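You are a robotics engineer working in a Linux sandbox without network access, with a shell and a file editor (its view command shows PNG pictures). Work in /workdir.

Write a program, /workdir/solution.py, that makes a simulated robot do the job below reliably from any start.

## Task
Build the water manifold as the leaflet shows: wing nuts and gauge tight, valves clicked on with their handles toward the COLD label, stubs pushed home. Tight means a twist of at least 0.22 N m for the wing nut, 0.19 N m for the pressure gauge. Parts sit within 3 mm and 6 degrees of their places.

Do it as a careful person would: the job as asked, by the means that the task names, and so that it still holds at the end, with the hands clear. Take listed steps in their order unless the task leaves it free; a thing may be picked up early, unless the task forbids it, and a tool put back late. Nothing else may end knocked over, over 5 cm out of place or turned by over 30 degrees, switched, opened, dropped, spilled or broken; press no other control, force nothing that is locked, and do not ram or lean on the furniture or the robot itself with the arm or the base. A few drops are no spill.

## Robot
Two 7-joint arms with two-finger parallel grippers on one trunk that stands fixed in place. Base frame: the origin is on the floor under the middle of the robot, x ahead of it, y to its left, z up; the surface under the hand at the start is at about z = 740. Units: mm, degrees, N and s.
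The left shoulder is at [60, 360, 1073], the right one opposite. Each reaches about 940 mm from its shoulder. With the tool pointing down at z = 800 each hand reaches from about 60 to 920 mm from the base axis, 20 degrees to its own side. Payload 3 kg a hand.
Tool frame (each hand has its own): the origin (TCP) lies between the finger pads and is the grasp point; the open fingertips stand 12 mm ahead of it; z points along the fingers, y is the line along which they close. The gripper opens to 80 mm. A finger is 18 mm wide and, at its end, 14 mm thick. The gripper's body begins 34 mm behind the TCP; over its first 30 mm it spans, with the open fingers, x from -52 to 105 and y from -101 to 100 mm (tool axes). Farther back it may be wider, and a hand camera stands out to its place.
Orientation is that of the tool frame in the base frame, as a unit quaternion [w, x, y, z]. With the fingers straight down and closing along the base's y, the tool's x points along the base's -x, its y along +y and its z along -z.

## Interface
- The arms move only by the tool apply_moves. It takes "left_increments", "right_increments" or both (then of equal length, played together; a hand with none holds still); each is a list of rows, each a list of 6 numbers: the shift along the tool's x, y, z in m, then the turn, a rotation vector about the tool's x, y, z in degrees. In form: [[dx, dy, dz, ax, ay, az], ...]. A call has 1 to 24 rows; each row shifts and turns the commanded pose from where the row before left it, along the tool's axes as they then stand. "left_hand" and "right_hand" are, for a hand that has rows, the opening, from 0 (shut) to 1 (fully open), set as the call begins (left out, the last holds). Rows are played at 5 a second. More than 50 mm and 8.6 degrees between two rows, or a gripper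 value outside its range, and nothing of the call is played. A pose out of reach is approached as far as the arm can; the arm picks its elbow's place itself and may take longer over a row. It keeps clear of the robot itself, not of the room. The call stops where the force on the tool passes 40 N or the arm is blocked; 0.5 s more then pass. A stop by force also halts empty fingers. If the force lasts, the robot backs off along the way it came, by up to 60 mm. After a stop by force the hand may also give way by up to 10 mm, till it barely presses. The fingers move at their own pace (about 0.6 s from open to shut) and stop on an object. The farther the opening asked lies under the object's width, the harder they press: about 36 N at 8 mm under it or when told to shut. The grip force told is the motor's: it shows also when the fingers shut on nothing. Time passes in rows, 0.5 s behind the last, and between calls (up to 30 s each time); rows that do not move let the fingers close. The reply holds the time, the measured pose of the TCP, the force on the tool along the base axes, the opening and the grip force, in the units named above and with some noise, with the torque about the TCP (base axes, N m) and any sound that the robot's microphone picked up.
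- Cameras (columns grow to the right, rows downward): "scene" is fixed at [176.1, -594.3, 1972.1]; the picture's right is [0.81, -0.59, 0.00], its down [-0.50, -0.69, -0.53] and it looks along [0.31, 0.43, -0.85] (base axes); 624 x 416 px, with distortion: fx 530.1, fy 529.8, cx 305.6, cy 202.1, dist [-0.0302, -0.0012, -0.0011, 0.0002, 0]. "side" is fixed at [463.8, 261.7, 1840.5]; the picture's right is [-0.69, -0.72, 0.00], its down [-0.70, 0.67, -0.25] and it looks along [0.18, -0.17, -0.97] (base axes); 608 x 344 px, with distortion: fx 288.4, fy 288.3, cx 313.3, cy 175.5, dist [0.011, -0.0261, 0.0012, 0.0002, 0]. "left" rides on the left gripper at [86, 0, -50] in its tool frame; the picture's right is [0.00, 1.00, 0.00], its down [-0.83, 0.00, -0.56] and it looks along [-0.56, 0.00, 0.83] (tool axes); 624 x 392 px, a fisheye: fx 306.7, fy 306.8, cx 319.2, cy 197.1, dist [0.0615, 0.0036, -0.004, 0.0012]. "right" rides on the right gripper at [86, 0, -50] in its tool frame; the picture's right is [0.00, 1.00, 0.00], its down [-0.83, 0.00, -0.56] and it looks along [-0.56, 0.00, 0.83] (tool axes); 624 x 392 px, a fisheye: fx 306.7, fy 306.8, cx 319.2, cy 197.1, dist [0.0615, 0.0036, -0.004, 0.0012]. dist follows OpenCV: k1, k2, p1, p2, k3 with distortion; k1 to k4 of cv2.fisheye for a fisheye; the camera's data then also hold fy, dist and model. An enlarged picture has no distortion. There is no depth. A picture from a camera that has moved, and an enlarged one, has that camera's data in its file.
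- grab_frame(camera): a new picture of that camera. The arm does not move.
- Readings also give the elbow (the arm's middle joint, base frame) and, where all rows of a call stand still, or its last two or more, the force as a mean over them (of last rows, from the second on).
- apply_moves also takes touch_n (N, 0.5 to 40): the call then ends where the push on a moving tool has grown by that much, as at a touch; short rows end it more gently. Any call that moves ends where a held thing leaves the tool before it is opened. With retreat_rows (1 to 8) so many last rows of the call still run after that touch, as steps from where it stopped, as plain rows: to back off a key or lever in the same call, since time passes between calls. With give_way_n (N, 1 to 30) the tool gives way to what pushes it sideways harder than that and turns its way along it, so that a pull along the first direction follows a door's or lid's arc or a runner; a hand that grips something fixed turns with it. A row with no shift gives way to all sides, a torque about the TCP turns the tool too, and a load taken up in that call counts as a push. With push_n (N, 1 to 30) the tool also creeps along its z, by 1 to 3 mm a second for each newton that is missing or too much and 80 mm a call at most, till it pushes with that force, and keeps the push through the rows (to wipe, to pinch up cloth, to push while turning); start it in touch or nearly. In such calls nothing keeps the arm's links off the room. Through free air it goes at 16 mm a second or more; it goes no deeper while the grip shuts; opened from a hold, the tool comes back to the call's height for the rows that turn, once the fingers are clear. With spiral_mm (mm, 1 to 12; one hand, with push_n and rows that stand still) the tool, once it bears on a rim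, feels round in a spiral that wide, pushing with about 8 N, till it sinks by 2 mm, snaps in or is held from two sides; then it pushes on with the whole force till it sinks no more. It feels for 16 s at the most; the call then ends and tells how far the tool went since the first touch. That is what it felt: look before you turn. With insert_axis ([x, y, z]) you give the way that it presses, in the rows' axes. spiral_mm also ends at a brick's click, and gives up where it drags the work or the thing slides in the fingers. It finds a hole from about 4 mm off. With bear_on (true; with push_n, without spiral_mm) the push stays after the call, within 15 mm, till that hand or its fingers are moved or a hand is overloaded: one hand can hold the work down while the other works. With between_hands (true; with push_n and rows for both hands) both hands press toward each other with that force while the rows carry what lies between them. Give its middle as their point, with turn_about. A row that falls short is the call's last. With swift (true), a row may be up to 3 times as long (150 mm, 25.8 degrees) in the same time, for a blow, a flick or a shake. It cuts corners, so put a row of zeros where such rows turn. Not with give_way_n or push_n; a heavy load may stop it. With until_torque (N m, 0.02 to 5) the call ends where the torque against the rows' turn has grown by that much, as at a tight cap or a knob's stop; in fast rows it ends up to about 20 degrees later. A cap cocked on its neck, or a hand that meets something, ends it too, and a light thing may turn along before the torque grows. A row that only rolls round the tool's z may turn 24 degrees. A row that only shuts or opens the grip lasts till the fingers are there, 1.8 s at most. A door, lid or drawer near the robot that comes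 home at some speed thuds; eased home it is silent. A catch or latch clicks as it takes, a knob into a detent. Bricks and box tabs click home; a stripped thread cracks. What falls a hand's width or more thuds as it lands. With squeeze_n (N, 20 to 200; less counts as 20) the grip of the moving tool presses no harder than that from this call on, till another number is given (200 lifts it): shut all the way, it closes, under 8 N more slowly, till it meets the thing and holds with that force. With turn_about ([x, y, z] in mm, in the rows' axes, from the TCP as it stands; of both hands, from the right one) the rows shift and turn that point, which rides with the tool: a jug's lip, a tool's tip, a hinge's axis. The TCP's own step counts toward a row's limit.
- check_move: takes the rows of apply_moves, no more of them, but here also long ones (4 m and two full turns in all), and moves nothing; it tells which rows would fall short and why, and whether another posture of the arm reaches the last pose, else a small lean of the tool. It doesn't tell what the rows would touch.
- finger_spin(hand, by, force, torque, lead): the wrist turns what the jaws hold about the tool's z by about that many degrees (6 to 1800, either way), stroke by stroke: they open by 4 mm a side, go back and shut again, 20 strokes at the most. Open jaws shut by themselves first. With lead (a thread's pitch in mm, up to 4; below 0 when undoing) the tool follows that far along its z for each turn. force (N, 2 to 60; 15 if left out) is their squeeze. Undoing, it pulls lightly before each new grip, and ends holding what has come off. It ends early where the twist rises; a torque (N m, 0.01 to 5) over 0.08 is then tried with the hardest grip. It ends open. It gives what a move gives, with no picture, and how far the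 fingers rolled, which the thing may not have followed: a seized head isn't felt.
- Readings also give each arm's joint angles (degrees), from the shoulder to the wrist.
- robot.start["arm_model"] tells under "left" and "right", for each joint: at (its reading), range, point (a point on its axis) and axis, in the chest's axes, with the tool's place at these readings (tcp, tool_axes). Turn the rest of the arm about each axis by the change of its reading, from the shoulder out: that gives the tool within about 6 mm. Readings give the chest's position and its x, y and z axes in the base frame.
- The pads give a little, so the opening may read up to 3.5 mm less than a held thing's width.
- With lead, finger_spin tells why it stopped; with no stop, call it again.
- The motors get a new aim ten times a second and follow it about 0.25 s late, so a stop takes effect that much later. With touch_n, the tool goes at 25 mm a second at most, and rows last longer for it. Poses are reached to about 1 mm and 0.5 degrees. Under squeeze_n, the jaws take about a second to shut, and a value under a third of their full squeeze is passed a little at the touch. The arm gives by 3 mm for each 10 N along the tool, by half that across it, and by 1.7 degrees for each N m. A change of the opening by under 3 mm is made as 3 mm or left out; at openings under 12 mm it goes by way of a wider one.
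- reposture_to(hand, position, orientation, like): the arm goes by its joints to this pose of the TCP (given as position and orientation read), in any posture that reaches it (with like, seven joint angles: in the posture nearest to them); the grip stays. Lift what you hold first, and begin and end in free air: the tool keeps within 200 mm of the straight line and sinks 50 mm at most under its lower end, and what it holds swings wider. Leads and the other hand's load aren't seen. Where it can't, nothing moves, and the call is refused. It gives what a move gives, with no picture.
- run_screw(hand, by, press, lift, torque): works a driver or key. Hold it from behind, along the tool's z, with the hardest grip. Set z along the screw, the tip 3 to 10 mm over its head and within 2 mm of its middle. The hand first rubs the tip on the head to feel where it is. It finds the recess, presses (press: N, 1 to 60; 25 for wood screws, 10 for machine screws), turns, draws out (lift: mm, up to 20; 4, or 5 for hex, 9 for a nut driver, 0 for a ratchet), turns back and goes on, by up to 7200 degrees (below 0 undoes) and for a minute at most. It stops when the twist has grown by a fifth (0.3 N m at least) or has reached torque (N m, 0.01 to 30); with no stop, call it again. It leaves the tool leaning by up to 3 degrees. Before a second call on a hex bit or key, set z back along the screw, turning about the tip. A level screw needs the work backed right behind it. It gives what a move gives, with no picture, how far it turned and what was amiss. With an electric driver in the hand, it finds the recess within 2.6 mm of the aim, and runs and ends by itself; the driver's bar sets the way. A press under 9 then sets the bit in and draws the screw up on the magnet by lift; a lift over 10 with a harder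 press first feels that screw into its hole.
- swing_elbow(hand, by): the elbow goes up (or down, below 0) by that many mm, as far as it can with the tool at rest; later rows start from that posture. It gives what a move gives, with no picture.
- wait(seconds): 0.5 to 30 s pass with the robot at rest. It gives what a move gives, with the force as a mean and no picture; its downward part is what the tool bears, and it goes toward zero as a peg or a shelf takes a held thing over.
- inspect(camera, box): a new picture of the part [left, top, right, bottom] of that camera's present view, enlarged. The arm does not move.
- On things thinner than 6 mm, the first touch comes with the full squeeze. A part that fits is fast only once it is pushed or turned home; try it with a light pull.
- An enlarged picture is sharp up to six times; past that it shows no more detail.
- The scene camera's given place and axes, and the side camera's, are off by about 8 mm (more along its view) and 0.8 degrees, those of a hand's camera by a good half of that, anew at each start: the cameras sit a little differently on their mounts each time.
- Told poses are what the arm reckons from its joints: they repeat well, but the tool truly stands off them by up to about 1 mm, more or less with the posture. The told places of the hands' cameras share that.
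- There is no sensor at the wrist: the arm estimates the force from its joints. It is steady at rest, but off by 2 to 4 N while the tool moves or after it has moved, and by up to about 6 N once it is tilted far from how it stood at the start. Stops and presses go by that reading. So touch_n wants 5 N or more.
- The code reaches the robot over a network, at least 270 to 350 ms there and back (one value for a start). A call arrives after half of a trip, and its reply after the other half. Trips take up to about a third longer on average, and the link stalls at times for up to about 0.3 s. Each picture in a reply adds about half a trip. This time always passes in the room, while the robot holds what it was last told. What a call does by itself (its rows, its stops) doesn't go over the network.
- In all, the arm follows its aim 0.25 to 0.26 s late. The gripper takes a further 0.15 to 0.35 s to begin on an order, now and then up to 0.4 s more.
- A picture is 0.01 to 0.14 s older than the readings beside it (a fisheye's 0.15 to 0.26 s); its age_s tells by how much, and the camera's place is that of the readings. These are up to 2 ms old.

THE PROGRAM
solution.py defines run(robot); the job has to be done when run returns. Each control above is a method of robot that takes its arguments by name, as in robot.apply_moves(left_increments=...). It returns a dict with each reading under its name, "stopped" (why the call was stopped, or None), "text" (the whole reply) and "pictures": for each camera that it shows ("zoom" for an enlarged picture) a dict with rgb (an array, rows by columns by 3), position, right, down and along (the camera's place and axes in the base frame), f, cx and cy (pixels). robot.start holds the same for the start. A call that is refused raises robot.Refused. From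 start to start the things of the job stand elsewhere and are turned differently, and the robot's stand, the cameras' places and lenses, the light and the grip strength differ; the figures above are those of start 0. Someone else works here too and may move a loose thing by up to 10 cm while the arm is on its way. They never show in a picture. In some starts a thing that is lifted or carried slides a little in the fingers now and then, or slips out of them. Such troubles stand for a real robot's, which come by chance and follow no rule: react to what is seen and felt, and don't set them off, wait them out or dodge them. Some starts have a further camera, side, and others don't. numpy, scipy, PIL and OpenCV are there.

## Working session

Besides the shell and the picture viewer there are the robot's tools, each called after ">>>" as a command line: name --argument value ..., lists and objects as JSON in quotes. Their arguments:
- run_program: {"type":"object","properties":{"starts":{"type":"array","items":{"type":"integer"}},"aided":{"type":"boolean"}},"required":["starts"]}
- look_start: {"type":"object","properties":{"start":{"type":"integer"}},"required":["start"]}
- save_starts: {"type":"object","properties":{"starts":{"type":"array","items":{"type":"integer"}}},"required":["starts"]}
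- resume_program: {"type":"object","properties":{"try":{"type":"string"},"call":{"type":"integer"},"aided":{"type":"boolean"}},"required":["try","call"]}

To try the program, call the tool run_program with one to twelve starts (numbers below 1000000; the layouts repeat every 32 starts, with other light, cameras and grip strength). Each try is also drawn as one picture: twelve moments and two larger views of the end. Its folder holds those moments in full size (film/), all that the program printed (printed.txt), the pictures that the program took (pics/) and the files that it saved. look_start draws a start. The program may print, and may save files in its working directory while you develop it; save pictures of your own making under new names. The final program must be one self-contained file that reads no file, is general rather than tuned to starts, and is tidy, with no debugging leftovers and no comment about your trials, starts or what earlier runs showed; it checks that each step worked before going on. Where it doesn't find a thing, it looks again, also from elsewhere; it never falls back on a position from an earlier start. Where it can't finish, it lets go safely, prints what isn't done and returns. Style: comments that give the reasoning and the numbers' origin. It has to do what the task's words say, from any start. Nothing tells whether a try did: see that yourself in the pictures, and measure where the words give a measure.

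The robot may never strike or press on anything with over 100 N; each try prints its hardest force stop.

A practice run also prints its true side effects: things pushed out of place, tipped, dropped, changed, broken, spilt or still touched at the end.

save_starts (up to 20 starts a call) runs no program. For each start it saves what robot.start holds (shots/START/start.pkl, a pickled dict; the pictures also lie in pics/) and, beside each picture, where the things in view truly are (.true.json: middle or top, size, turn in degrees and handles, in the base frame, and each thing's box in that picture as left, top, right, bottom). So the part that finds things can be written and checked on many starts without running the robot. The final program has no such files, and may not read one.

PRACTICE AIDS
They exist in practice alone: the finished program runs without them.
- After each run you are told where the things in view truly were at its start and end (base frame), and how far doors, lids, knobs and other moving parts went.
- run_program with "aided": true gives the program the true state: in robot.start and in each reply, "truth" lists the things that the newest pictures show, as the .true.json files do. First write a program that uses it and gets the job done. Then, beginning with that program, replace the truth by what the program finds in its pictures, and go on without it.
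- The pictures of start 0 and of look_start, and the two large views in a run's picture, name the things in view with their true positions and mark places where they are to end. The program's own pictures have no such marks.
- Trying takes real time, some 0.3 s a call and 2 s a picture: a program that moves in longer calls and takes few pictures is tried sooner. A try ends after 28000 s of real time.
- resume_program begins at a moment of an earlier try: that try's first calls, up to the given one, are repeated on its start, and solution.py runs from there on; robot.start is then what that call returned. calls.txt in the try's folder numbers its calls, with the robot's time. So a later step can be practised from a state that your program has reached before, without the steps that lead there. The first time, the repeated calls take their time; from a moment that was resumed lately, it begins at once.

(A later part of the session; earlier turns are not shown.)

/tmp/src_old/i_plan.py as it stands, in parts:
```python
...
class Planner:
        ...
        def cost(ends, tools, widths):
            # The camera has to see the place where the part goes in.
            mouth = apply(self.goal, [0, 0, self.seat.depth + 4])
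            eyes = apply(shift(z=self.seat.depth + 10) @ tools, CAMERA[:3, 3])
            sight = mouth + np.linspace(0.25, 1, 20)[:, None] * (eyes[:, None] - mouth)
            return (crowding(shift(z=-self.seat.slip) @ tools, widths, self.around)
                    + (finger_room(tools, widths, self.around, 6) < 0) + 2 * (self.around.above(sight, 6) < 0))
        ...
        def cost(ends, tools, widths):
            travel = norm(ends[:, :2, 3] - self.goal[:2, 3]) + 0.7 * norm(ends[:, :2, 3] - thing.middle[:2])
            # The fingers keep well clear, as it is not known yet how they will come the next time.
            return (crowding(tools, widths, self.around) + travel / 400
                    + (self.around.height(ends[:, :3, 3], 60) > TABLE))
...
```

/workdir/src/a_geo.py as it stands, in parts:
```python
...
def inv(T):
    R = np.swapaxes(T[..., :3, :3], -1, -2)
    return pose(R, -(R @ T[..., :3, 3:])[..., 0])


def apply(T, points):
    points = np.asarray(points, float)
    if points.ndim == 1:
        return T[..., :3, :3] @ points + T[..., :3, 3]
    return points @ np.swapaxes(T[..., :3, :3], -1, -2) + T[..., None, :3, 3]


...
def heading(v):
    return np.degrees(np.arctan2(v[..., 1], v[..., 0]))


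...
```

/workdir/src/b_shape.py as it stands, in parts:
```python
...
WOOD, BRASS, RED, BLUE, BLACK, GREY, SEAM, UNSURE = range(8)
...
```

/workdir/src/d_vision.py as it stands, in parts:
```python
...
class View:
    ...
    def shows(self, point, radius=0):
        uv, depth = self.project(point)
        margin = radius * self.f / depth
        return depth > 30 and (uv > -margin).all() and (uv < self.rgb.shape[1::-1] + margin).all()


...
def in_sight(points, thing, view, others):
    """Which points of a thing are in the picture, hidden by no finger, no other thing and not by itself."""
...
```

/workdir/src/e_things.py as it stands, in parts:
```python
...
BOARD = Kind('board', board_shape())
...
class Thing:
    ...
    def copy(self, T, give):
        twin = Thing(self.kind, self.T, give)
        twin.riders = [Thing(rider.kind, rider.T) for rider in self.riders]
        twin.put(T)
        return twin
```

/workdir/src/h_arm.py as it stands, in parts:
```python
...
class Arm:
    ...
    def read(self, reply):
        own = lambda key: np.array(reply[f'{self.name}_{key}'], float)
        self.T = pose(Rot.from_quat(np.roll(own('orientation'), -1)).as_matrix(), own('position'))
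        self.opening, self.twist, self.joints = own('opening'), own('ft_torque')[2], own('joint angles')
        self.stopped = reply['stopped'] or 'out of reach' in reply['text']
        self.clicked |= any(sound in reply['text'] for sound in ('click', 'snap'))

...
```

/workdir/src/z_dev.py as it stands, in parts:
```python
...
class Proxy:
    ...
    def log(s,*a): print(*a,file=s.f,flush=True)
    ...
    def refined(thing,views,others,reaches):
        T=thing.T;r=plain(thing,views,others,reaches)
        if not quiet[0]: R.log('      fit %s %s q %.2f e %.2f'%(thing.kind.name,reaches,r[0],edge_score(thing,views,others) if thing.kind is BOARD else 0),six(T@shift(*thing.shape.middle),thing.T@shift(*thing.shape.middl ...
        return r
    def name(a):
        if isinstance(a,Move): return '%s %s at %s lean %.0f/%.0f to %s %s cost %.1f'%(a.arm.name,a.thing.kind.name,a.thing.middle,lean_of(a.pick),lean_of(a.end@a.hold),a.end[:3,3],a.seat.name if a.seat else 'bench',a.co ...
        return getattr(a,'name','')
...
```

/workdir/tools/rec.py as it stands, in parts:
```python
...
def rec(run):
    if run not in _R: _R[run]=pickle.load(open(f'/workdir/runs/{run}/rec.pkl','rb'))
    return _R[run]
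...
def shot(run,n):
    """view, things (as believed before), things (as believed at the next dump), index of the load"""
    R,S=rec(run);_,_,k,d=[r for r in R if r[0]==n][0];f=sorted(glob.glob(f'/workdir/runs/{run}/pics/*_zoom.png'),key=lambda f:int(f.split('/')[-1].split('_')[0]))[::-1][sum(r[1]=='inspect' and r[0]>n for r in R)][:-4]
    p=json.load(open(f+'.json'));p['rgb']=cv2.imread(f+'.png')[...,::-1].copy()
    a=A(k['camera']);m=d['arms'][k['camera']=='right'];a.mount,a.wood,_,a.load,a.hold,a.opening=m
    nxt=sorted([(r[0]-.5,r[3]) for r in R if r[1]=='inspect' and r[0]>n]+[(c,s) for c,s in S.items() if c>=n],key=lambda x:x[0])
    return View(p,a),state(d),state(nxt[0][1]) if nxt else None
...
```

```bash
cd /workdir && cat > /tmp/g.py <<'E'
exec(open('/workdir/tools/rec.py').read())
# valve yaw over time, from every picture in which a seated valve's handle shows
for run in ARGS:
    R,S=rec(run);L=open(f'/workdir/runs/{run}/log.txt').read()
    ev={int(m[2]):m[1][:3]+' '+m[3] for m in re.finditer(r'== (insert|swivel|press) @(\d+).*?((?:cold|hot) (?:valve|stub) \d)(?: cost.*)?\n',L)}
    first=min(ev);print(run)
    for r in R:
        n=r[0]
        if n in ev: print('  --',n,ev[n])
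        if r[1]!='inspect' or n<first: continue
        v,th,nx=shot(run,n);th=nx or th;b=[t for t in th if t.kind is BOARD][0];out=[]
        for t in b.riders:
            if 'valve' in t.kind.name and v.shows(t.middle,-15):
                others=[o for o in th if o is not t]
                P=apply(t.T,t.shape.skin[np.isin(t.shape.colour,[RED,BLUE])][:60]);vis=in_sight(P,t,v,others).mean()
                if vis<.15: continue
                s,f=refined(t.copy(t.T,np.array([1,1,1.5,.02,.02,.15])),[v],others,(5,2));o=inv(b.T)@f.T
                out.append('%s%+d:%+.1f(q%.2f v%.1f)'%(t.kind.name[0],round(o[0,3]/25)*25,heading(o[:3,0]),s,vis))
        if out: print(n,*out)
E
python3 /tmp/g.py 033_start116 | cut -c1-170
```

```text
033_start116
  -- 402 ins hot valve 1
412 r-50:-0.8(q0.53 v0.6)
  -- 443 ins cold valve 1
445 r-50:-0.1(q0.50 v0.5)
447 r-50:+0.1(q0.53 v0.2)
453 b-75:+0.8(q0.50 v0.5)
474 r-50:-2.6(q0.46 v0.2)
486 b-75:-2.9(q0.52 v0.5) r-50:-3.0(q0.53 v0.5)
  -- 506 ins hot valve 2
517 r+50:-0.5(q0.52 v0.6)
  -- 542 ins cold valve 2
544 b-75:-3.4(q0.45 v0.6) r-50:-5.2(q0.49 v0.6) r+50:+1.0(q0.13 v0.3)
546 b-75:-3.0(q0.46 v0.5) r-50:-5.8(q0.44 v0.5)
  -- 552 swi cold valve 2
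552 b-75:+2.4(q0.47 v0.5) b-25:-6.5(q0.49 v0.6) r-50:-5.7(q0.56 v0.5)
556 b-75:+0.3(q0.55 v0.5) b-25:-1.4(q0.48 v0.5) r-50:+0.5(q0.49 v0.5) r+50:-0.8(q0.50 v0.3)
  -- 580 ins cold valve 3
582 b-75:+2.0(q0.45 v0.5) b-25:-3.1(q0.48 v0.6) r-50:-0.8(q0.52 v0.5) r+50:-2.7(q0.48 v0.6)
584 b-25:-3.0(q0.44 v0.6)
  -- 590 swi cold valve 3
590 b-25:-3.0(q0.47 v0.6) b+25:-4.4(q0.47 v0.6)
592 b-25:-8.1(q0.39 v0.6) r+50:-2.3(q0.62 v0.6)
595 b-25:-4.4(q0.49 v0.6) r+50:-2.8(q0.60 v0.1)
597 b-25:-6.7(q0.50 v0.6)
599 b-25:-6.5(q0.51 v0.6)
601 b-25:-6.7(q0.50 v0.6)
604 b-25:-3.4(q0.46 v0.6) b+25:-1.0(q0.53 v0.6) r+50:-2.5(q0.64 v0.4)
  -- 610 ins cold stub 1
612 b-75:-1.2(q0.50 v0.5) b-25:-2.6(q0.48 v0.5) b+25:-0.9(q0.46 v0.6) r-50:-3.5(q0.47 v0.5)
614 b-75:+0.0(q0.55 v0.5) b-25:-2.5(q0.44 v0.5) r-50:-0.0(q0.47 v0.5)
648 b-75:-3.1(q0.55 v0.5) b-25:-2.4(q0.50 v0.5) r-50:-0.2(q0.48 v0.5)
  -- 652 ins hot stub 1
654 b-75:-6.4(q0.49 v0.4) b-25:-1.6(q0.42 v0.4) r-50:-4.0(q0.46 v0.5) r+50:+0.9(q0.53 v0.6)
656 r-50:-1.6(q0.57 v0.5)
670 b-75:-6.9(q0.47 v0.4) r-50:-4.3(q0.52 v0.5)
  -- 674 ins cold stub 2
676 b-75:-5.0(q0.45 v0.5) b-25:-4.6(q0.38 v0.5) b+25:+1.7(q0.42 v0.7) r-50:-1.8(q0.32 v0.2) r+50:-2.6(q0.49 v0.6)
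678 b-75:-3.4(q0.62 v0.5) b-25:-3.0(q0.51 v0.5) b+25:-2.5(q0.48 v0.6)
  -- 693 pre cold stub 2
693 b-75:-4.1(q0.58 v0.5) b-25:-7.1(q0.54 v0.5) b+25:-2.7(q0.49 v0.6) r+50:-3.6(q0.50 v0.6)
695 b-75:-4.0(q0.56 v0.5) b-25:-6.9(q0.49 v0.5) b+25:-2.6(q0.51 v0.6) r+50:-3.9(q0.51 v0.6)
701 b-75:-4.1(q0.58 v0.5) b-25:-6.7(q0.51 v0.5) b+25:-3.0(q0.50 v0.6) r+50:-3.8(q0.51 v0.6)
  -- 705 ins hot stub 2
707 b-25:-10.7(q0.48 v0.4) r-50:-3.1(q0.56 v0.5) r+50:-1.0(q0.47 v0.5)
709 r+50:+2.3(q0.44 v0.5)
723 r-50:-3.8(q0.56 v0.5) r+50:-1.5(q0.49 v0.5)
736 b-75:-2.9(q0.32 v0.2) b-25:+8.3(q0.34 v0.4) b+25:+4.2(q0.39 v0.5) r-50:-1.8(q0.38 v0.5) r+50:+1.3(q0.47 v0.5)
743 b+25:-2.5(q0.43 v0.5) r+50:+1.4(q0.51 v0.6)
745 r+50:-2.3(q0.40 v0.5)
747 b-75:-5.0(q0.40 v0.5) b-25:-8.3(q0.31 v0.5) b+25:+2.1(q0.41 v0.6) r+50:-2.6(q0.46 v0.7)
761 b-75:-2.4(q0.39 v0.3) b-25:-4.2(q0.35 v0.4) r-50:-0.4(q0.41 v0.5) r+50:+2.7(q0.46 v0.6)
771 r+50:+0.7(q0.47 v0.5)
773 b-75:-4.5(q0.41 v0.5) b-25:-7.7(q0.32 v0.5) b+25:+1.3(q0.44 v0.5) r+50:-1.1(q0.40 v0.5)
786 b-25:+2.3(q0.28 v0.2) b+25:+2.7(q0.24 v0.3) r-50:-1.4(q0.37 v0.3) r+50:-0.5(q0.45 v0.5)
796 r+50:+1.0(q0.43 v0.5)
798 b-75:-6.4(q0.44 v0.5) b-25:-5.6(q0.45 v0.5) b+25:+1.4(q0.47 v0.5) r-50:-2.1(q0.45 v0.5) r+50:-1.4(q0.42 v0.5)
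```

```bash
cd /workdir && ls && wc -l src/*.py
```

```text
old
pics
runs
shots
solution.py
src
start0
tools
v
    88 src/a_geo.py
    92 src/b_shape.py
    87 src/c_parts.py
   262 src/d_vision.py
   121 src/e_things.py
   332 src/f_search.py
    95 src/g_kin.py
   125 src/h_arm.py
   338 src/i_plan.py
   537 src/j_job.py
    86 src/x2.py
    82 src/z_dev.py
  2245 total
```

```bash
cd /workdir && cat src/j_job.py
```

```text
# ---------------------------------------------------------------------------------------------
# The leaflet
# ---------------------------------------------------------------------------------------------

class Thread:
    """pitch, and travel from the first turn to the seat, in mm; torque: what counts as tight.
    The fingers hold width mm at a height, asking for the opening grip, and go back at clear."""

    def __init__(self, pitch, travel, torque, height, width, grip, clear):
        self.pitch, self.travel, self.torque = pitch, travel, torque
        self.height, self.width, self.grip, self.clear = height, width, grip, clear


# The nut is held by its hub, with the wings between the pads, so that it cannot slip far. The gauge
# seats hard, so it is held lightly: the pads slip before its thread can suffer.
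NUT_THREAD = Thread(pitch=1.25, travel=8.5, torque=0.22, height=16.5, width=17.8, grip=0, clear=56)
GAUGE_THREAD = Thread(pitch=1.4, travel=5.8, torque=0.19, height=43, width=50, grip=46.5, clear=60)


class Seat:
    """The place on the board for one thing, which sinks in by depth mm after it meets the rim.
    lean: how far the hand may lean there; turns: how the thing may be turned in it; on: the seat
    of the part that it sits on; push: whether it has to be pushed home; handle: whether it can
    swivel in its seat, and has a handle that is to point to the COLD label."""

    def __init__(self, name, kind, at, depth, lean, turns=(0,), on=None, thread=None, push=False, handle=False):
        self.name, self.kind, self.place, self.depth, self.lean = name, kind, shift(*at), depth, lean
        self.turns, self.on, self.thread, self.push, self.handle = turns, on, thread, push, handle
        self.slip = 4 if push else 0
        self.swivels = handle or turns is ROUND
        self.thing, self.fast, self.askew = None, not (thread or push), 0

    @property
    def done(self):
        # The task allows 6 degrees; the rest is left for the error of sight.
        return bool(self.thing) and self.fast and abs(self.askew) < 3.5

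    def nearest(self, board, T):
        """The pose in this seat that is most like T."""
        spin = heading((inv(board.T @ self.place) @ T)[:3, 0])
        if self.turns is not ROUND:
            spin = min(self.turns, key=lambda allowed: abs(wrap(allowed - spin)))
        return board.T @ self.place @ turn('z', spin)

    def lodged(self, board, T):
        """The same, but at any stage of being screwed down, pushed home or set straight."""
        own = inv(board.T @ self.place) @ T
        height = np.clip(own[2, 3], -self.thread.travel if self.thread else 0, 8 * self.push)
        return shift(z=height) @ self.nearest(board, T) @ turn('z', self.handle * heading(own[:3, 0]))

    def admits(self, board, T):
        """Whether a thing at T is lodged here, by the task's 3 mm and 6 degrees."""
        miss = offset(self.lodged(board, T), T)
        return norm(miss[:3]) < 3 and np.degrees(norm(miss[3:])) < 6

    def blindness(self, board, tools):
        """The cost of tool poses from which the camera sees little of the handle, or nothing."""
        aside = angle(tools[..., :2, 0], -board.T[:2, 1]) * self.handle
        return np.where(aside < 80, ramp(aside, 30, 80), np.inf)


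def leaflet():
    """The steps in their order, each a list of seats."""
    lanes, names = {BLUE: -LANE, RED: LANE}, {BLUE: 'cold', RED: 'hot'}
    ends = {-STUD: 'closed', STUD: 'inlet'}
    port_top = CRADLE_FLOOR + PORT_TOP
    manifolds = {colour: Seat(f'{names[colour]} manifold', MANIFOLD[colour], (0, y, CRADLE_FLOOR), 12, 35)
                 for colour, y in lanes.items()}
    straps = [Seat(f'strap at the {end} end', STRAP, (x, 0, STUD_TOP - 30), 19, 35, (0, 180))
              for x, end in ends.items()]
    nuts = [Seat(f'wing nut at the {end} end', NUT, (x, 0, STUD_TOP - 5.5), 5.5, 46, ROUND, thread=NUT_THREAD)
            for x, end in ends.items()]
    gauge = Seat('gauge', GAUGE, (GAUGE_PORT, -LANE, port_top - 7.7), 7.7, 46, ROUND, manifolds[BLUE], GAUGE_THREAD)
    valves, stubs = [], []
    for colour, y in lanes.items():
        for number, x in enumerate(PORTS[colour], 1):
            valves.append(Seat(f'{names[colour]} valve {number}', VALVE[colour], (x, y, port_top - 14), 14, 20,
                               on=manifolds[colour], push=True, handle=True))
            stubs.append(Seat(f'{names[colour]} stub {number}', STUB[colour], (x, y, port_top + 22), 20, 50,
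                              ROUND, on=valves[-1], push=True))
    return [list(manifolds.values()), straps, nuts, [gauge], valves, stubs]


# ---------------------------------------------------------------------------------------------
# The work
# ---------------------------------------------------------------------------------------------

# Places on its own half of the bench that a hand's camera looks at, and the hand's yaw and tilt.
SURVEY = [(500, 480, 0, 30), (640, 330, 70, 8), (780, 170, 0, 14), (520, 130, -80, 14), (740, 450, -170, 16)]

# Like LOOSE and FLAT: for a thing in the fingers that has stayed put or has slid, for one in its
# seat, and for one that has just been seen.
FIRM = np.array([0.8, 0.8, 0.3, 0.02, 0.02, 0.04])
HELD = np.array([3, 3, 3, 0.1, 0.1, 0.1])
SEATED = np.array([0.7, 0.7, 3, 0.03, 0.03, 0.15])
STILL = np.array([1, 1, 0.4, 0.004, 0.004, 0.01])


class Setback(Exception):
    """Something went otherwise than planned."""


class Job:
    SETBACKS = 8        # in one step, before it is given up

    def __init__(self, robot):
        self.arms = [Arm(robot, 'left'), Arm(robot, 'right')]
        self.scene, self.steps, self.surveys = Scene(), leaflet(), 0

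    def run(self):
        try:
            for seats in self.steps:
                self.do(seats)
        except Setback:
            print('Not done:', ', '.join(seat.name for seats in self.steps for seat in seats if not seat.done))
        for arm in self.arms:
            with contextlib.suppress(Setback):
                self.free_hand(arm)
                self.fly(arm, arm.park)

    def do(self, seats):
        """One step of the leaflet. After a setback the hands are freed and all is looked at again."""
        for setbacks in range(self.SETBACKS + 1):
            try:
                if setbacks or not self.surveys:
                    for arm in self.arms:
                        self.free_hand(arm)
                    self.survey()
                # A part may be dragged, and set down twice on its way, and then has to be made fast.
                for _ in range(6 * len(seats) + 1):
                    if not self.advance(seats):
                        return
                raise Setback('the step does not come to an end')
            except Setback as setback:
                print('Setback:', setback)
        raise Setback('too many setbacks')

    def advance(self, seats):
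        """Does the next thing that the seats need; False if they need nothing more."""
        if not self.scene.of(BOARD):
            raise Setback('the board is not found')
        for seat, thing in itertools.product(seats, self.scene.loose()):
            if not seat.thing and thing.kind is seat.kind and seat.admits(self.scene.board, thing.T):
                self.note_seated(seat, thing)
        seats = [seat for seat in seats if not seat.done]
        seat = next((seat for seat in seats if seat.thing), None)
        if seat and seat.thread:
            self.tighten(seat)
        elif seat:
            self.swivel(seat) if seat.fast else self.press(seat)
        elif seats:
            self.bring(seats)
        return bool(seats)

    def bring(self, seats):
        """Takes a part into one of the empty seats or toward it, setting it down as seldom as can be."""
        first = {seat.kind: seat for seat in reversed(seats)}
        planners = [Planner(self.scene, self.arms, thing, first[thing.kind])
                    for thing in self.scene.loose() if thing.kind in first]
        # The nearest come first, as they may be in the way of the others.
        planners.sort(key=lambda planner: norm(planner.thing.middle - planner.goal[:3, 3]))
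        for way, planner in itertools.product(Planner.WAYS, planners):
            move = planner.plan([way])
            if move:
                move = self.pick(planner, move)
                if move:
                    self.insert(move) if move.seat else self.set_down(move)
                    self.scene.failed.pop()
                return
        for drag in filter(None, map(Planner.drag, planners)):
            return self.drag(*drag)
        raise Setback(f'{"no way to bring" if planners else "no part found for"} the {seats[0].name}')

    # Looking

    def survey(self):
        """Looks the bench over with both hands, each time from other places, and once more if a
        part is missing."""
        for _ in range(2):
            dx, dy, share = [(0, 0, 1), (-20, -60, 0.75), (20, 50, 0.55)][self.surveys % 3]
            views = []
            for arm in self.arms:
                own = []
                for x, y, yaw, tilt in SURVEY:
                    side = arm.reach.side
                    camera = (shift(x + dx, (y + dy) * side, TABLE) @ turn('z', share * yaw * side)
                              @ turn('y', tilt) @ DOWN @ pose(CAMERA[:3, :3]) @ shift(z=-435))
                    self.travel(arm, camera @ inv(CAMERA), opening=80)
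                    own.append(arm.picture())
                if not self.surveys:
                    sight_fingers(own)
                views += own
            self.scene.update(views) if self.surveys else self.scene.begin(views)
            self.surveys += 1
            if not any(kind.pinches or kind is BOARD for kind in self.scene.missing()):
                return

    def see_board(self, view, give):
        if not self.scene.follow_board([view], give):
            raise Setback('the board is not where it was')

    def see_loose(self, arm, thing):
        if not self.scene.follow(thing, arm.picture(thing.middle, thing.shape.radius + 30)):
            raise Setback(f'the {thing.kind.name} is not where it was')

    def see_load(self, arm, view):
        """Measures how the thing sits in the fingers. It can slide there, and turn about the line
        along which they close; but one picture tells depth badly, so that has to show clearly."""
        thing, others = arm.load, self.scene.without(arm.load)
        start = lambda swing, give: thing.copy(view.tool @ turn('y', swing) @ inv(arm.hold), give)
        fits = [refined(start(0, FIRM), [view], others, (3, 2)), refined(start(0, HELD), [view], others, (6, 3))]
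        if best_of(fits)[0] < GOOD:
            fits += [refined(start(swing, LOOSE), [view], others, (10, 5)) for swing in (0, 20, -20)]
        score, found = best_of(fits, fits[0][1], -0.05)
        if score < POOR:
            raise Setback(f'the {thing.kind.name} is not seen in the fingers')
        thing.put(found.T)
        arm.hold = inv(thing.T) @ view.tool

    def see_seated(self, arm, seat, thing):
        """Checks that the thing is lodged in its seat; if not, it counts as loose."""
        board, others = self.scene.board, self.scene.without(thing)
        if seat.thing:
            board.riders.remove(thing)
            seat.thing = None
        within = inv(board.T) @ thing.T
        view = arm.picture(thing.middle, thing.shape.radius + 45)
        self.see_board(view, FLAT)
        fits = []
        for spin in sorted(wrap(np.arange(0, 360 / len(thing.kind.twins), 15)), key=abs) if seat.swivels else [0]:
            fits.append(refined(thing.copy(board.T @ within @ turn('z', spin), SEATED), [view], others, (5, 2)))
            if fits[-1][0] > GOOD:
                break
        score, found = best_of(fits, fits[0][1], -0.05)
        thing.put(found.T)
        if score < POOR or not seat.admits(board, thing.T):
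            raise Setback(f'the {seat.name} does not sit right')
        self.note_seated(seat, thing)

    def note_seated(self, seat, thing):
        board = self.scene.board
        seat.thing, thing.T = thing, seat.lodged(board, thing.T)
        board.riders.append(thing)
        miss = offset(seat.nearest(board, thing.T), thing.T)
        seat.askew = np.degrees(miss[5])
        # A push fit that has not taken stands 5 mm proud.
        seat.fast &= bool(miss[2] < 3.3)

    # Moving

    def fly(self, arm, goal, **options):
        """Takes the tool straight up, and across to a safe height above goal."""
        outline = np.vstack([BODY, finger_points(40)]
                            + ([apply(inv(arm.hold), arm.load.shape.skin[:200])] if arm.load else []))
        poses = arm.line(arm.aim, goal)
        points, relief = apply(poses, outline), Relief(self.scene.without(arm.load))
        # The hand also stays over any small part that someone may have put in its way.
        room = np.min([relief.above(points, 30) - 25, points[..., 2].min(1) - TABLE - 75,
                       arm.reach.headroom(poses, *arm.reach.posture(poses)[:2], relief) - 20], 0)
        heights = poses[:, 2, 3] - np.minimum(room, 0)
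        poses[:, 2, 3] = np.minimum(np.maximum.accumulate(heights), np.maximum.accumulate(heights[::-1])[::-1])
        rise = [poses[0]] * 2 if poses[0, 2, 3] > arm.aim[2, 3] + 3 else []
        if not arm.move(*rise, *poses[1:], poses[-1], **options):
            raise Setback(f'the {arm.name} hand was stopped on its way')

    def rise(self, arm, **options):
        self.fly(arm, arm.aim, **options)

    def travel(self, arm, goal, **options):
        """Flies to goal once the other arm is parked. An arm whose elbow has drifted is parked too."""
        for other in self.arms:
            away = other is not arm and norm((other.aim - other.park)[:2, 3]) > 20
            if away or other is arm and not arm.load and abs(arm.joints[2]) > 50:
                self.fly(other, other.park)
                other.unwind()
        self.fly(arm, goal, **options)

    def pick(self, planner, move):
        """Takes hold of the thing by a plan that is made anew from a close picture, if there still is one."""
        thing = move.thing
        for _ in range(3):
            planned = move
            self.travel(move.arm, move.pick, opening=80)
            self.see_loose(move.arm, thing)
            move = planner.plan()
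            if not move:
                return None
            change = offset(planned.pick, move.pick)
            if move.arm is planned.arm and norm(change[:2]) < 15 and np.degrees(norm(change[3:])) < 25:
                break
        else:
            self.travel(move.arm, move.pick, opening=80)
        arm = move.arm
        self.scene.failed.append(move.pick)         # till the move has been carried out
        if not arm.descend(move.pick, 5, opening=move.opening) and arm.T[2, 3] > move.pick[2, 3] + 3:
            raise Setback(f'the fingers met something at the {thing.kind.name}')
        self.grip(arm, move.width, thing)
        thing.put(move.pick @ inv(move.hold))
        arm.load, arm.hold = thing, inv(thing.T) @ arm.aim
        return move

    def drag(self, arm, thing, tool, opening, step):
        """Draws a thing along the bench, between the fingers or else under their shut tips, which
        hold better than the wood. How it has turned on the way is for a new survey to tell."""
        self.travel(arm, tool, opening=80)
        before = thing.middle
        self.see_loose(arm, thing)
        self.scene.failed.append(tool)
        arm.descend(shift(*thing.middle - before - 4 * UP * (not opening)) @ tool, 12, touch=5, opening=opening)
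        if opening:
            arm.rest(opening=0)
            arm.move(step @ arm.aim, stride=5, touch_n=10)
            self.let_go(arm, opening)
        else:
            arm.move(step @ arm.aim, stride=6, push_n=5, insert_axis=(-arm.aim[2, :3]).tolist())
        thing.put(step @ thing.T)
        self.survey()

    def grip(self, arm, width, thing, opening=0):
        arm.rest(opening=opening)
        if arm.opening > width + 2:
            arm.rest(2)
        # The pads give, so the opening reads up to 3.5 mm under the width.
        if not width - 4.5 < arm.opening < width + 2:
            raise Setback(f'the fingers did not get the {thing.kind.name}')

    def let_go(self, arm, opening=None):
        opening = min(opening or arm.opening + PLAY, 80)
        arm.rest(opening=opening)
        if arm.opening < opening - 3:
            arm.rest(3)
        arm.load = None

    def set_down(self, move):
        arm, thing = move.arm, move.thing
        self.travel(arm, move.end @ arm.hold)
        self.see_load(arm, arm.picture(apply(arm.T @ inv(arm.hold), thing.shape.middle), thing.shape.radius + 25))
        arm.descend(shift(z=-2) @ move.end @ arm.hold, 8)
        thing.put(arm.T @ inv(arm.hold))
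        if thing.T[2, 3] > move.end[2, 3] + 6:
            raise Setback(f'the {thing.kind.name} met something on its way down')
        self.let_go(arm, move.opening)
        spin = thing.kind.righting(thing.T)[1]
        thing.budge(np.r_[np.cross(spin, UP) * (thing.middle[2] - TABLE), spin])       # it rolls into its rest
        thing.put(thing.kind.grounded(thing.T, TABLE))
        thing.places.append(thing.middle)
        self.rise(arm)

    def free_hand(self, arm):
        """Leaves the hand empty and clear; what it still holds is set down on the bench."""
        thing = arm.load
        if thing:
            arm.rest(3)
        if thing and arm.opening > 3:
            self.rise(arm)
            thing.put(arm.aim @ inv(arm.hold))
            end = Planner(self.scene, [arm], thing).aside(arm)
            if end is not None:
                self.travel(arm, end @ arm.hold)
            # It is not known how the thing hangs, so the hand feels for the bench.
            low = thing.kind.grounded(arm.aim @ inv(arm.hold), TABLE - 15)
            arm.descend(low @ arm.hold, 45)
            thing.put(arm.T @ inv(arm.hold))
        if arm.opening < 75:
            self.let_go(arm)
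        self.rise(arm)

    # Fitting

    def line_up(self, arm, seat, wide):
        """The tool's pose that seats its load, from one picture of both, so that the errors of
        the camera and of the arm cancel."""
        thing, board = arm.load, self.scene.board
        thing.put(arm.T @ inv(arm.hold))
        mouth = apply(board.T @ seat.place, [0, 0, seat.depth])
        view = arm.picture() if wide else arm.picture((mouth + thing.middle) / 2, thing.shape.radius + 30)
        self.see_load(arm, view)
        self.see_board(view, FLAT if wide else STILL)
        goal = seat.nearest(board, thing.T)
        if seat.on and not wide:
            # The part below has some play of its own.
            base, mouth = seat.on.thing, apply(goal, [0, 0, seat.depth])
            found = refined(base.copy(base.T, STILL), [view], self.scene.without(base), (2,))[1]
            goal = shift(*(apply(found.T @ inv(base.T), mouth) - mouth)[:2]) @ goal
        return goal @ arm.hold

    def insert(self, move):
        arm, seat, thing = move.arm, move.seat, move.thing
        self.travel(arm, shift(z=seat.depth) @ move.end @ arm.hold)
        for _ in range(3):
            goal = self.line_up(arm, seat, wide=True)
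            if norm((goal - arm.aim)[:2, 3]) < 12 and angle(goal[:3, 2], arm.aim[:3, 2]) < 10:
                break
            self.travel(arm, shift(z=seat.depth) @ goal)
        # A push fit may hold the part up soon after it has entered; all others go right down.
        entered = seat.depth - 4 if seat.push else 2.8
        arm.clicked = False
        for _ in range(3):
            if not arm.descend(shift(z=seat.depth + 7) @ goal, 0):
                raise Setback(f'the {thing.kind.name} met something over its seat')
            goal = self.line_up(arm, seat, wide=False)
            arm.descend(shift(z=-3) @ goal, seat.depth + 7)
            if arm.T[2, 3] - goal[2, 3] > entered and arm.opening > 3:
                arm.rest(push_n=12, spiral_mm=4, insert_axis=(-arm.aim[2, :3]).tolist())
            if arm.opening < 3:
                raise Setback(f'the {thing.kind.name} slipped out of the fingers')
            if arm.T[2, 3] - goal[2, 3] < entered:
                break
            arm.move(shift(z=seat.depth + 7 + goal[2, 3] - arm.aim[2, 3]) @ arm.aim, stride=10)
        else:
            raise Setback(f'the {seat.name} does not go in')
        if seat.push:
            self.push(arm, 26)
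            # A valve snaps on, or else is pressed afterward; a stub goes home without a sound.
            seat.fast = arm.clicked or not seat.handle
        self.let_go(arm)
        thing.put(goal @ inv(arm.hold))
        self.rise(arm)
        self.see_seated(arm, seat, thing)

    def push(self, arm, most):
        """Pushes down in two stages, or till the part clicks. Arm and pads give about 0.7 mm a newton."""
        for force in (most / 2, most):
            if not arm.clicked:
                arm.move(shift(z=-0.8 * force) @ arm.aim, stride=2, touch_n=force)

    def over_seat(self, seat, height, sweep, opening):
        """The arm, and the roll, with which an upright hand best sweeps these angles over a seat."""
        relief, options = Relief(self.scene.without(seat.thing)), []
        point = seat.thing.T[:3, 3] + height * UP
        for arm, joint in itertools.product(self.arms, range(-140, 141, 10)):
            roll = arm.reach.middle_roll(point) + joint
            tools = shift(*point) @ turn('z', roll + np.array(sweep)) @ DOWN
            costs = (arm.reach.strain(tools, relief) + seat.blindness(self.scene.board, tools)
                     + crowding(tools, opening, relief) + self.scene.distrust(tools))
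            options.append((costs.max() + arm.way(arm.aim, tools[0]) + abs(joint) / 100, arm, roll))
        cost, arm, roll = min(options, key=lambda option: option[0])
        if np.isinf(cost):
            raise Setback(f'no room for a hand over the {seat.name}')
        return arm, roll, lambda roll: shift(*seat.thing.T[:3, 3] + height * UP) @ turn('z', roll) @ DOWN

    def press(self, seat):
        """Presses a part home from above with the shut fingertips, which cannot slip as a grip does."""
        thing = seat.thing
        arm, roll, tool = self.over_seat(seat, thing.shape.corners[:, 2].max() + 12, [0], 0)
        self.travel(arm, tool(roll), opening=80)
        self.see_seated(arm, seat, thing)
        arm.clicked = False
        arm.descend(shift(z=-3) @ tool(roll), 10, opening=0)
        self.push(arm, 32)
        # That is the hardest push that such a fit needs, so it is fast if it is seen to be down.
        seat.fast = True
        self.rise(arm)
        self.let_go(arm, 80)
        self.see_seated(arm, seat, thing)
        if not seat.fast:
            raise Setback(f'the {seat.name} does not go home')

    def swivel(self, seat):
        """Turns a valve on its port, by its top, so that the handle points to the COLD label. The
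        fingers may turn it as they shut, or slip on it, so it is looked at while they hold it."""
        thing, width = seat.thing, 24
        # Beside the gauge the fingers have room for little more than 20 degrees.
        least, most = np.sort(np.sign(seat.askew) * np.array([-4, 18]))
        arm, roll, tool = self.over_seat(seat, 54, -np.linspace(least, most, 4), width + PLAY)
        self.travel(arm, tool(roll), opening=80)
        self.see_seated(arm, seat, thing)
        if seat.done:
            return
        before = abs(seat.askew)
        self.scene.failed.append(tool(roll))
        if not arm.descend(tool(roll), 5, opening=width + PLAY):
            raise Setback(f'the fingers met something at the {seat.name}')
        self.grip(arm, width, thing)
        turned = 0
        for _ in range(4):
            self.see_seated(arm, seat, thing)
            step = np.clip(seat.askew, least - turned, most - turned)
            if abs(step) < 1.2:
                break
            arm.play(rolls(step, 5))
            thing.put(thing.T @ turn('z', -step))
            turned += step
        self.let_go(arm)
        self.rise(arm)
        self.see_seated(arm, seat, thing)
        if seat.done or abs(seat.askew) < before - 5:
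            self.scene.failed.pop()

    def tighten(self, seat):
        """Screws the part down by half turns, clockwise from above."""
        thing, thread = seat.thing, seat.thread
        arm, middle, tool = self.over_seat(seat, thread.height, range(-105, 121, 15), thread.clear)
        # The farthest back that the hand can begin, in line with the wings.
        first = lambda: middle + 115 - (middle + 115 - heading(thing.T[:3, 0])) % (360 / len(thing.kind.twins))
        self.travel(arm, tool(first()), opening=thread.clear)
        self.see_seated(arm, seat, thing)
        roll, floor = first(), (self.scene.board.T @ seat.place)[2, 3] - thread.travel
        self.travel(arm, tool(roll))
        if not arm.descend(tool(roll), 5):
            raise Setback(f'the fingers met something at the {seat.name}')
        for stroke in range(int(2 * thread.travel / thread.pitch) + 8):
            self.grip(arm, thread.width, thing, thread.grip)
            unloaded, held = arm.twist, None
            # The first strokes bear down a little so that the thread takes; the last ones go slowly.
            degrees = roll - (middle - 90)
            sink = thread.pitch * degrees / 360 + (stroke < 2)
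            stride = 22.5 if thing.T[2, 3] - floor > 2 else 12
            if not arm.play(rolls(degrees, stride, sink), until_torque=0.37):
                # The stop lets the twist go again, and may be a false one. So it is built up anew.
                for _ in range(12):
                    if arm.twist - unloaded < 0.5:
                        arm.play(rolls(3))
                held = arm.twist
            self.let_go(arm, thread.clear)
            turned = 120 + wrap(roll - roll_of(arm.T) - 120)
            roll -= turned
            thing.put(shift(z=max(-thread.pitch * turned / 360, floor - thing.T[2, 3])) @ thing.T @ turn('z', -turned))
            # The torque reading wanders as the arm moves, but its fall at letting go is good to 0.03 N m.
            if held is not None and held - arm.twist > thread.torque + 0.1:
                seat.fast = True
                break
            back = 180 * (roll < middle - 70)
            if not arm.play(arm.rows([tool(roll)]) + rolls(-back)):
                raise Setback(f'the fingers met something at the {seat.name}')
            roll += back
        self.rise(arm)
        self.see_seated(arm, seat, thing)
        if not seat.fast or thing.T[2, 3] - floor > 3:
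            seat.fast = False
            raise Setback(f'the {seat.name} does not draw tight')


def run(robot):
    Job(robot).run()
```

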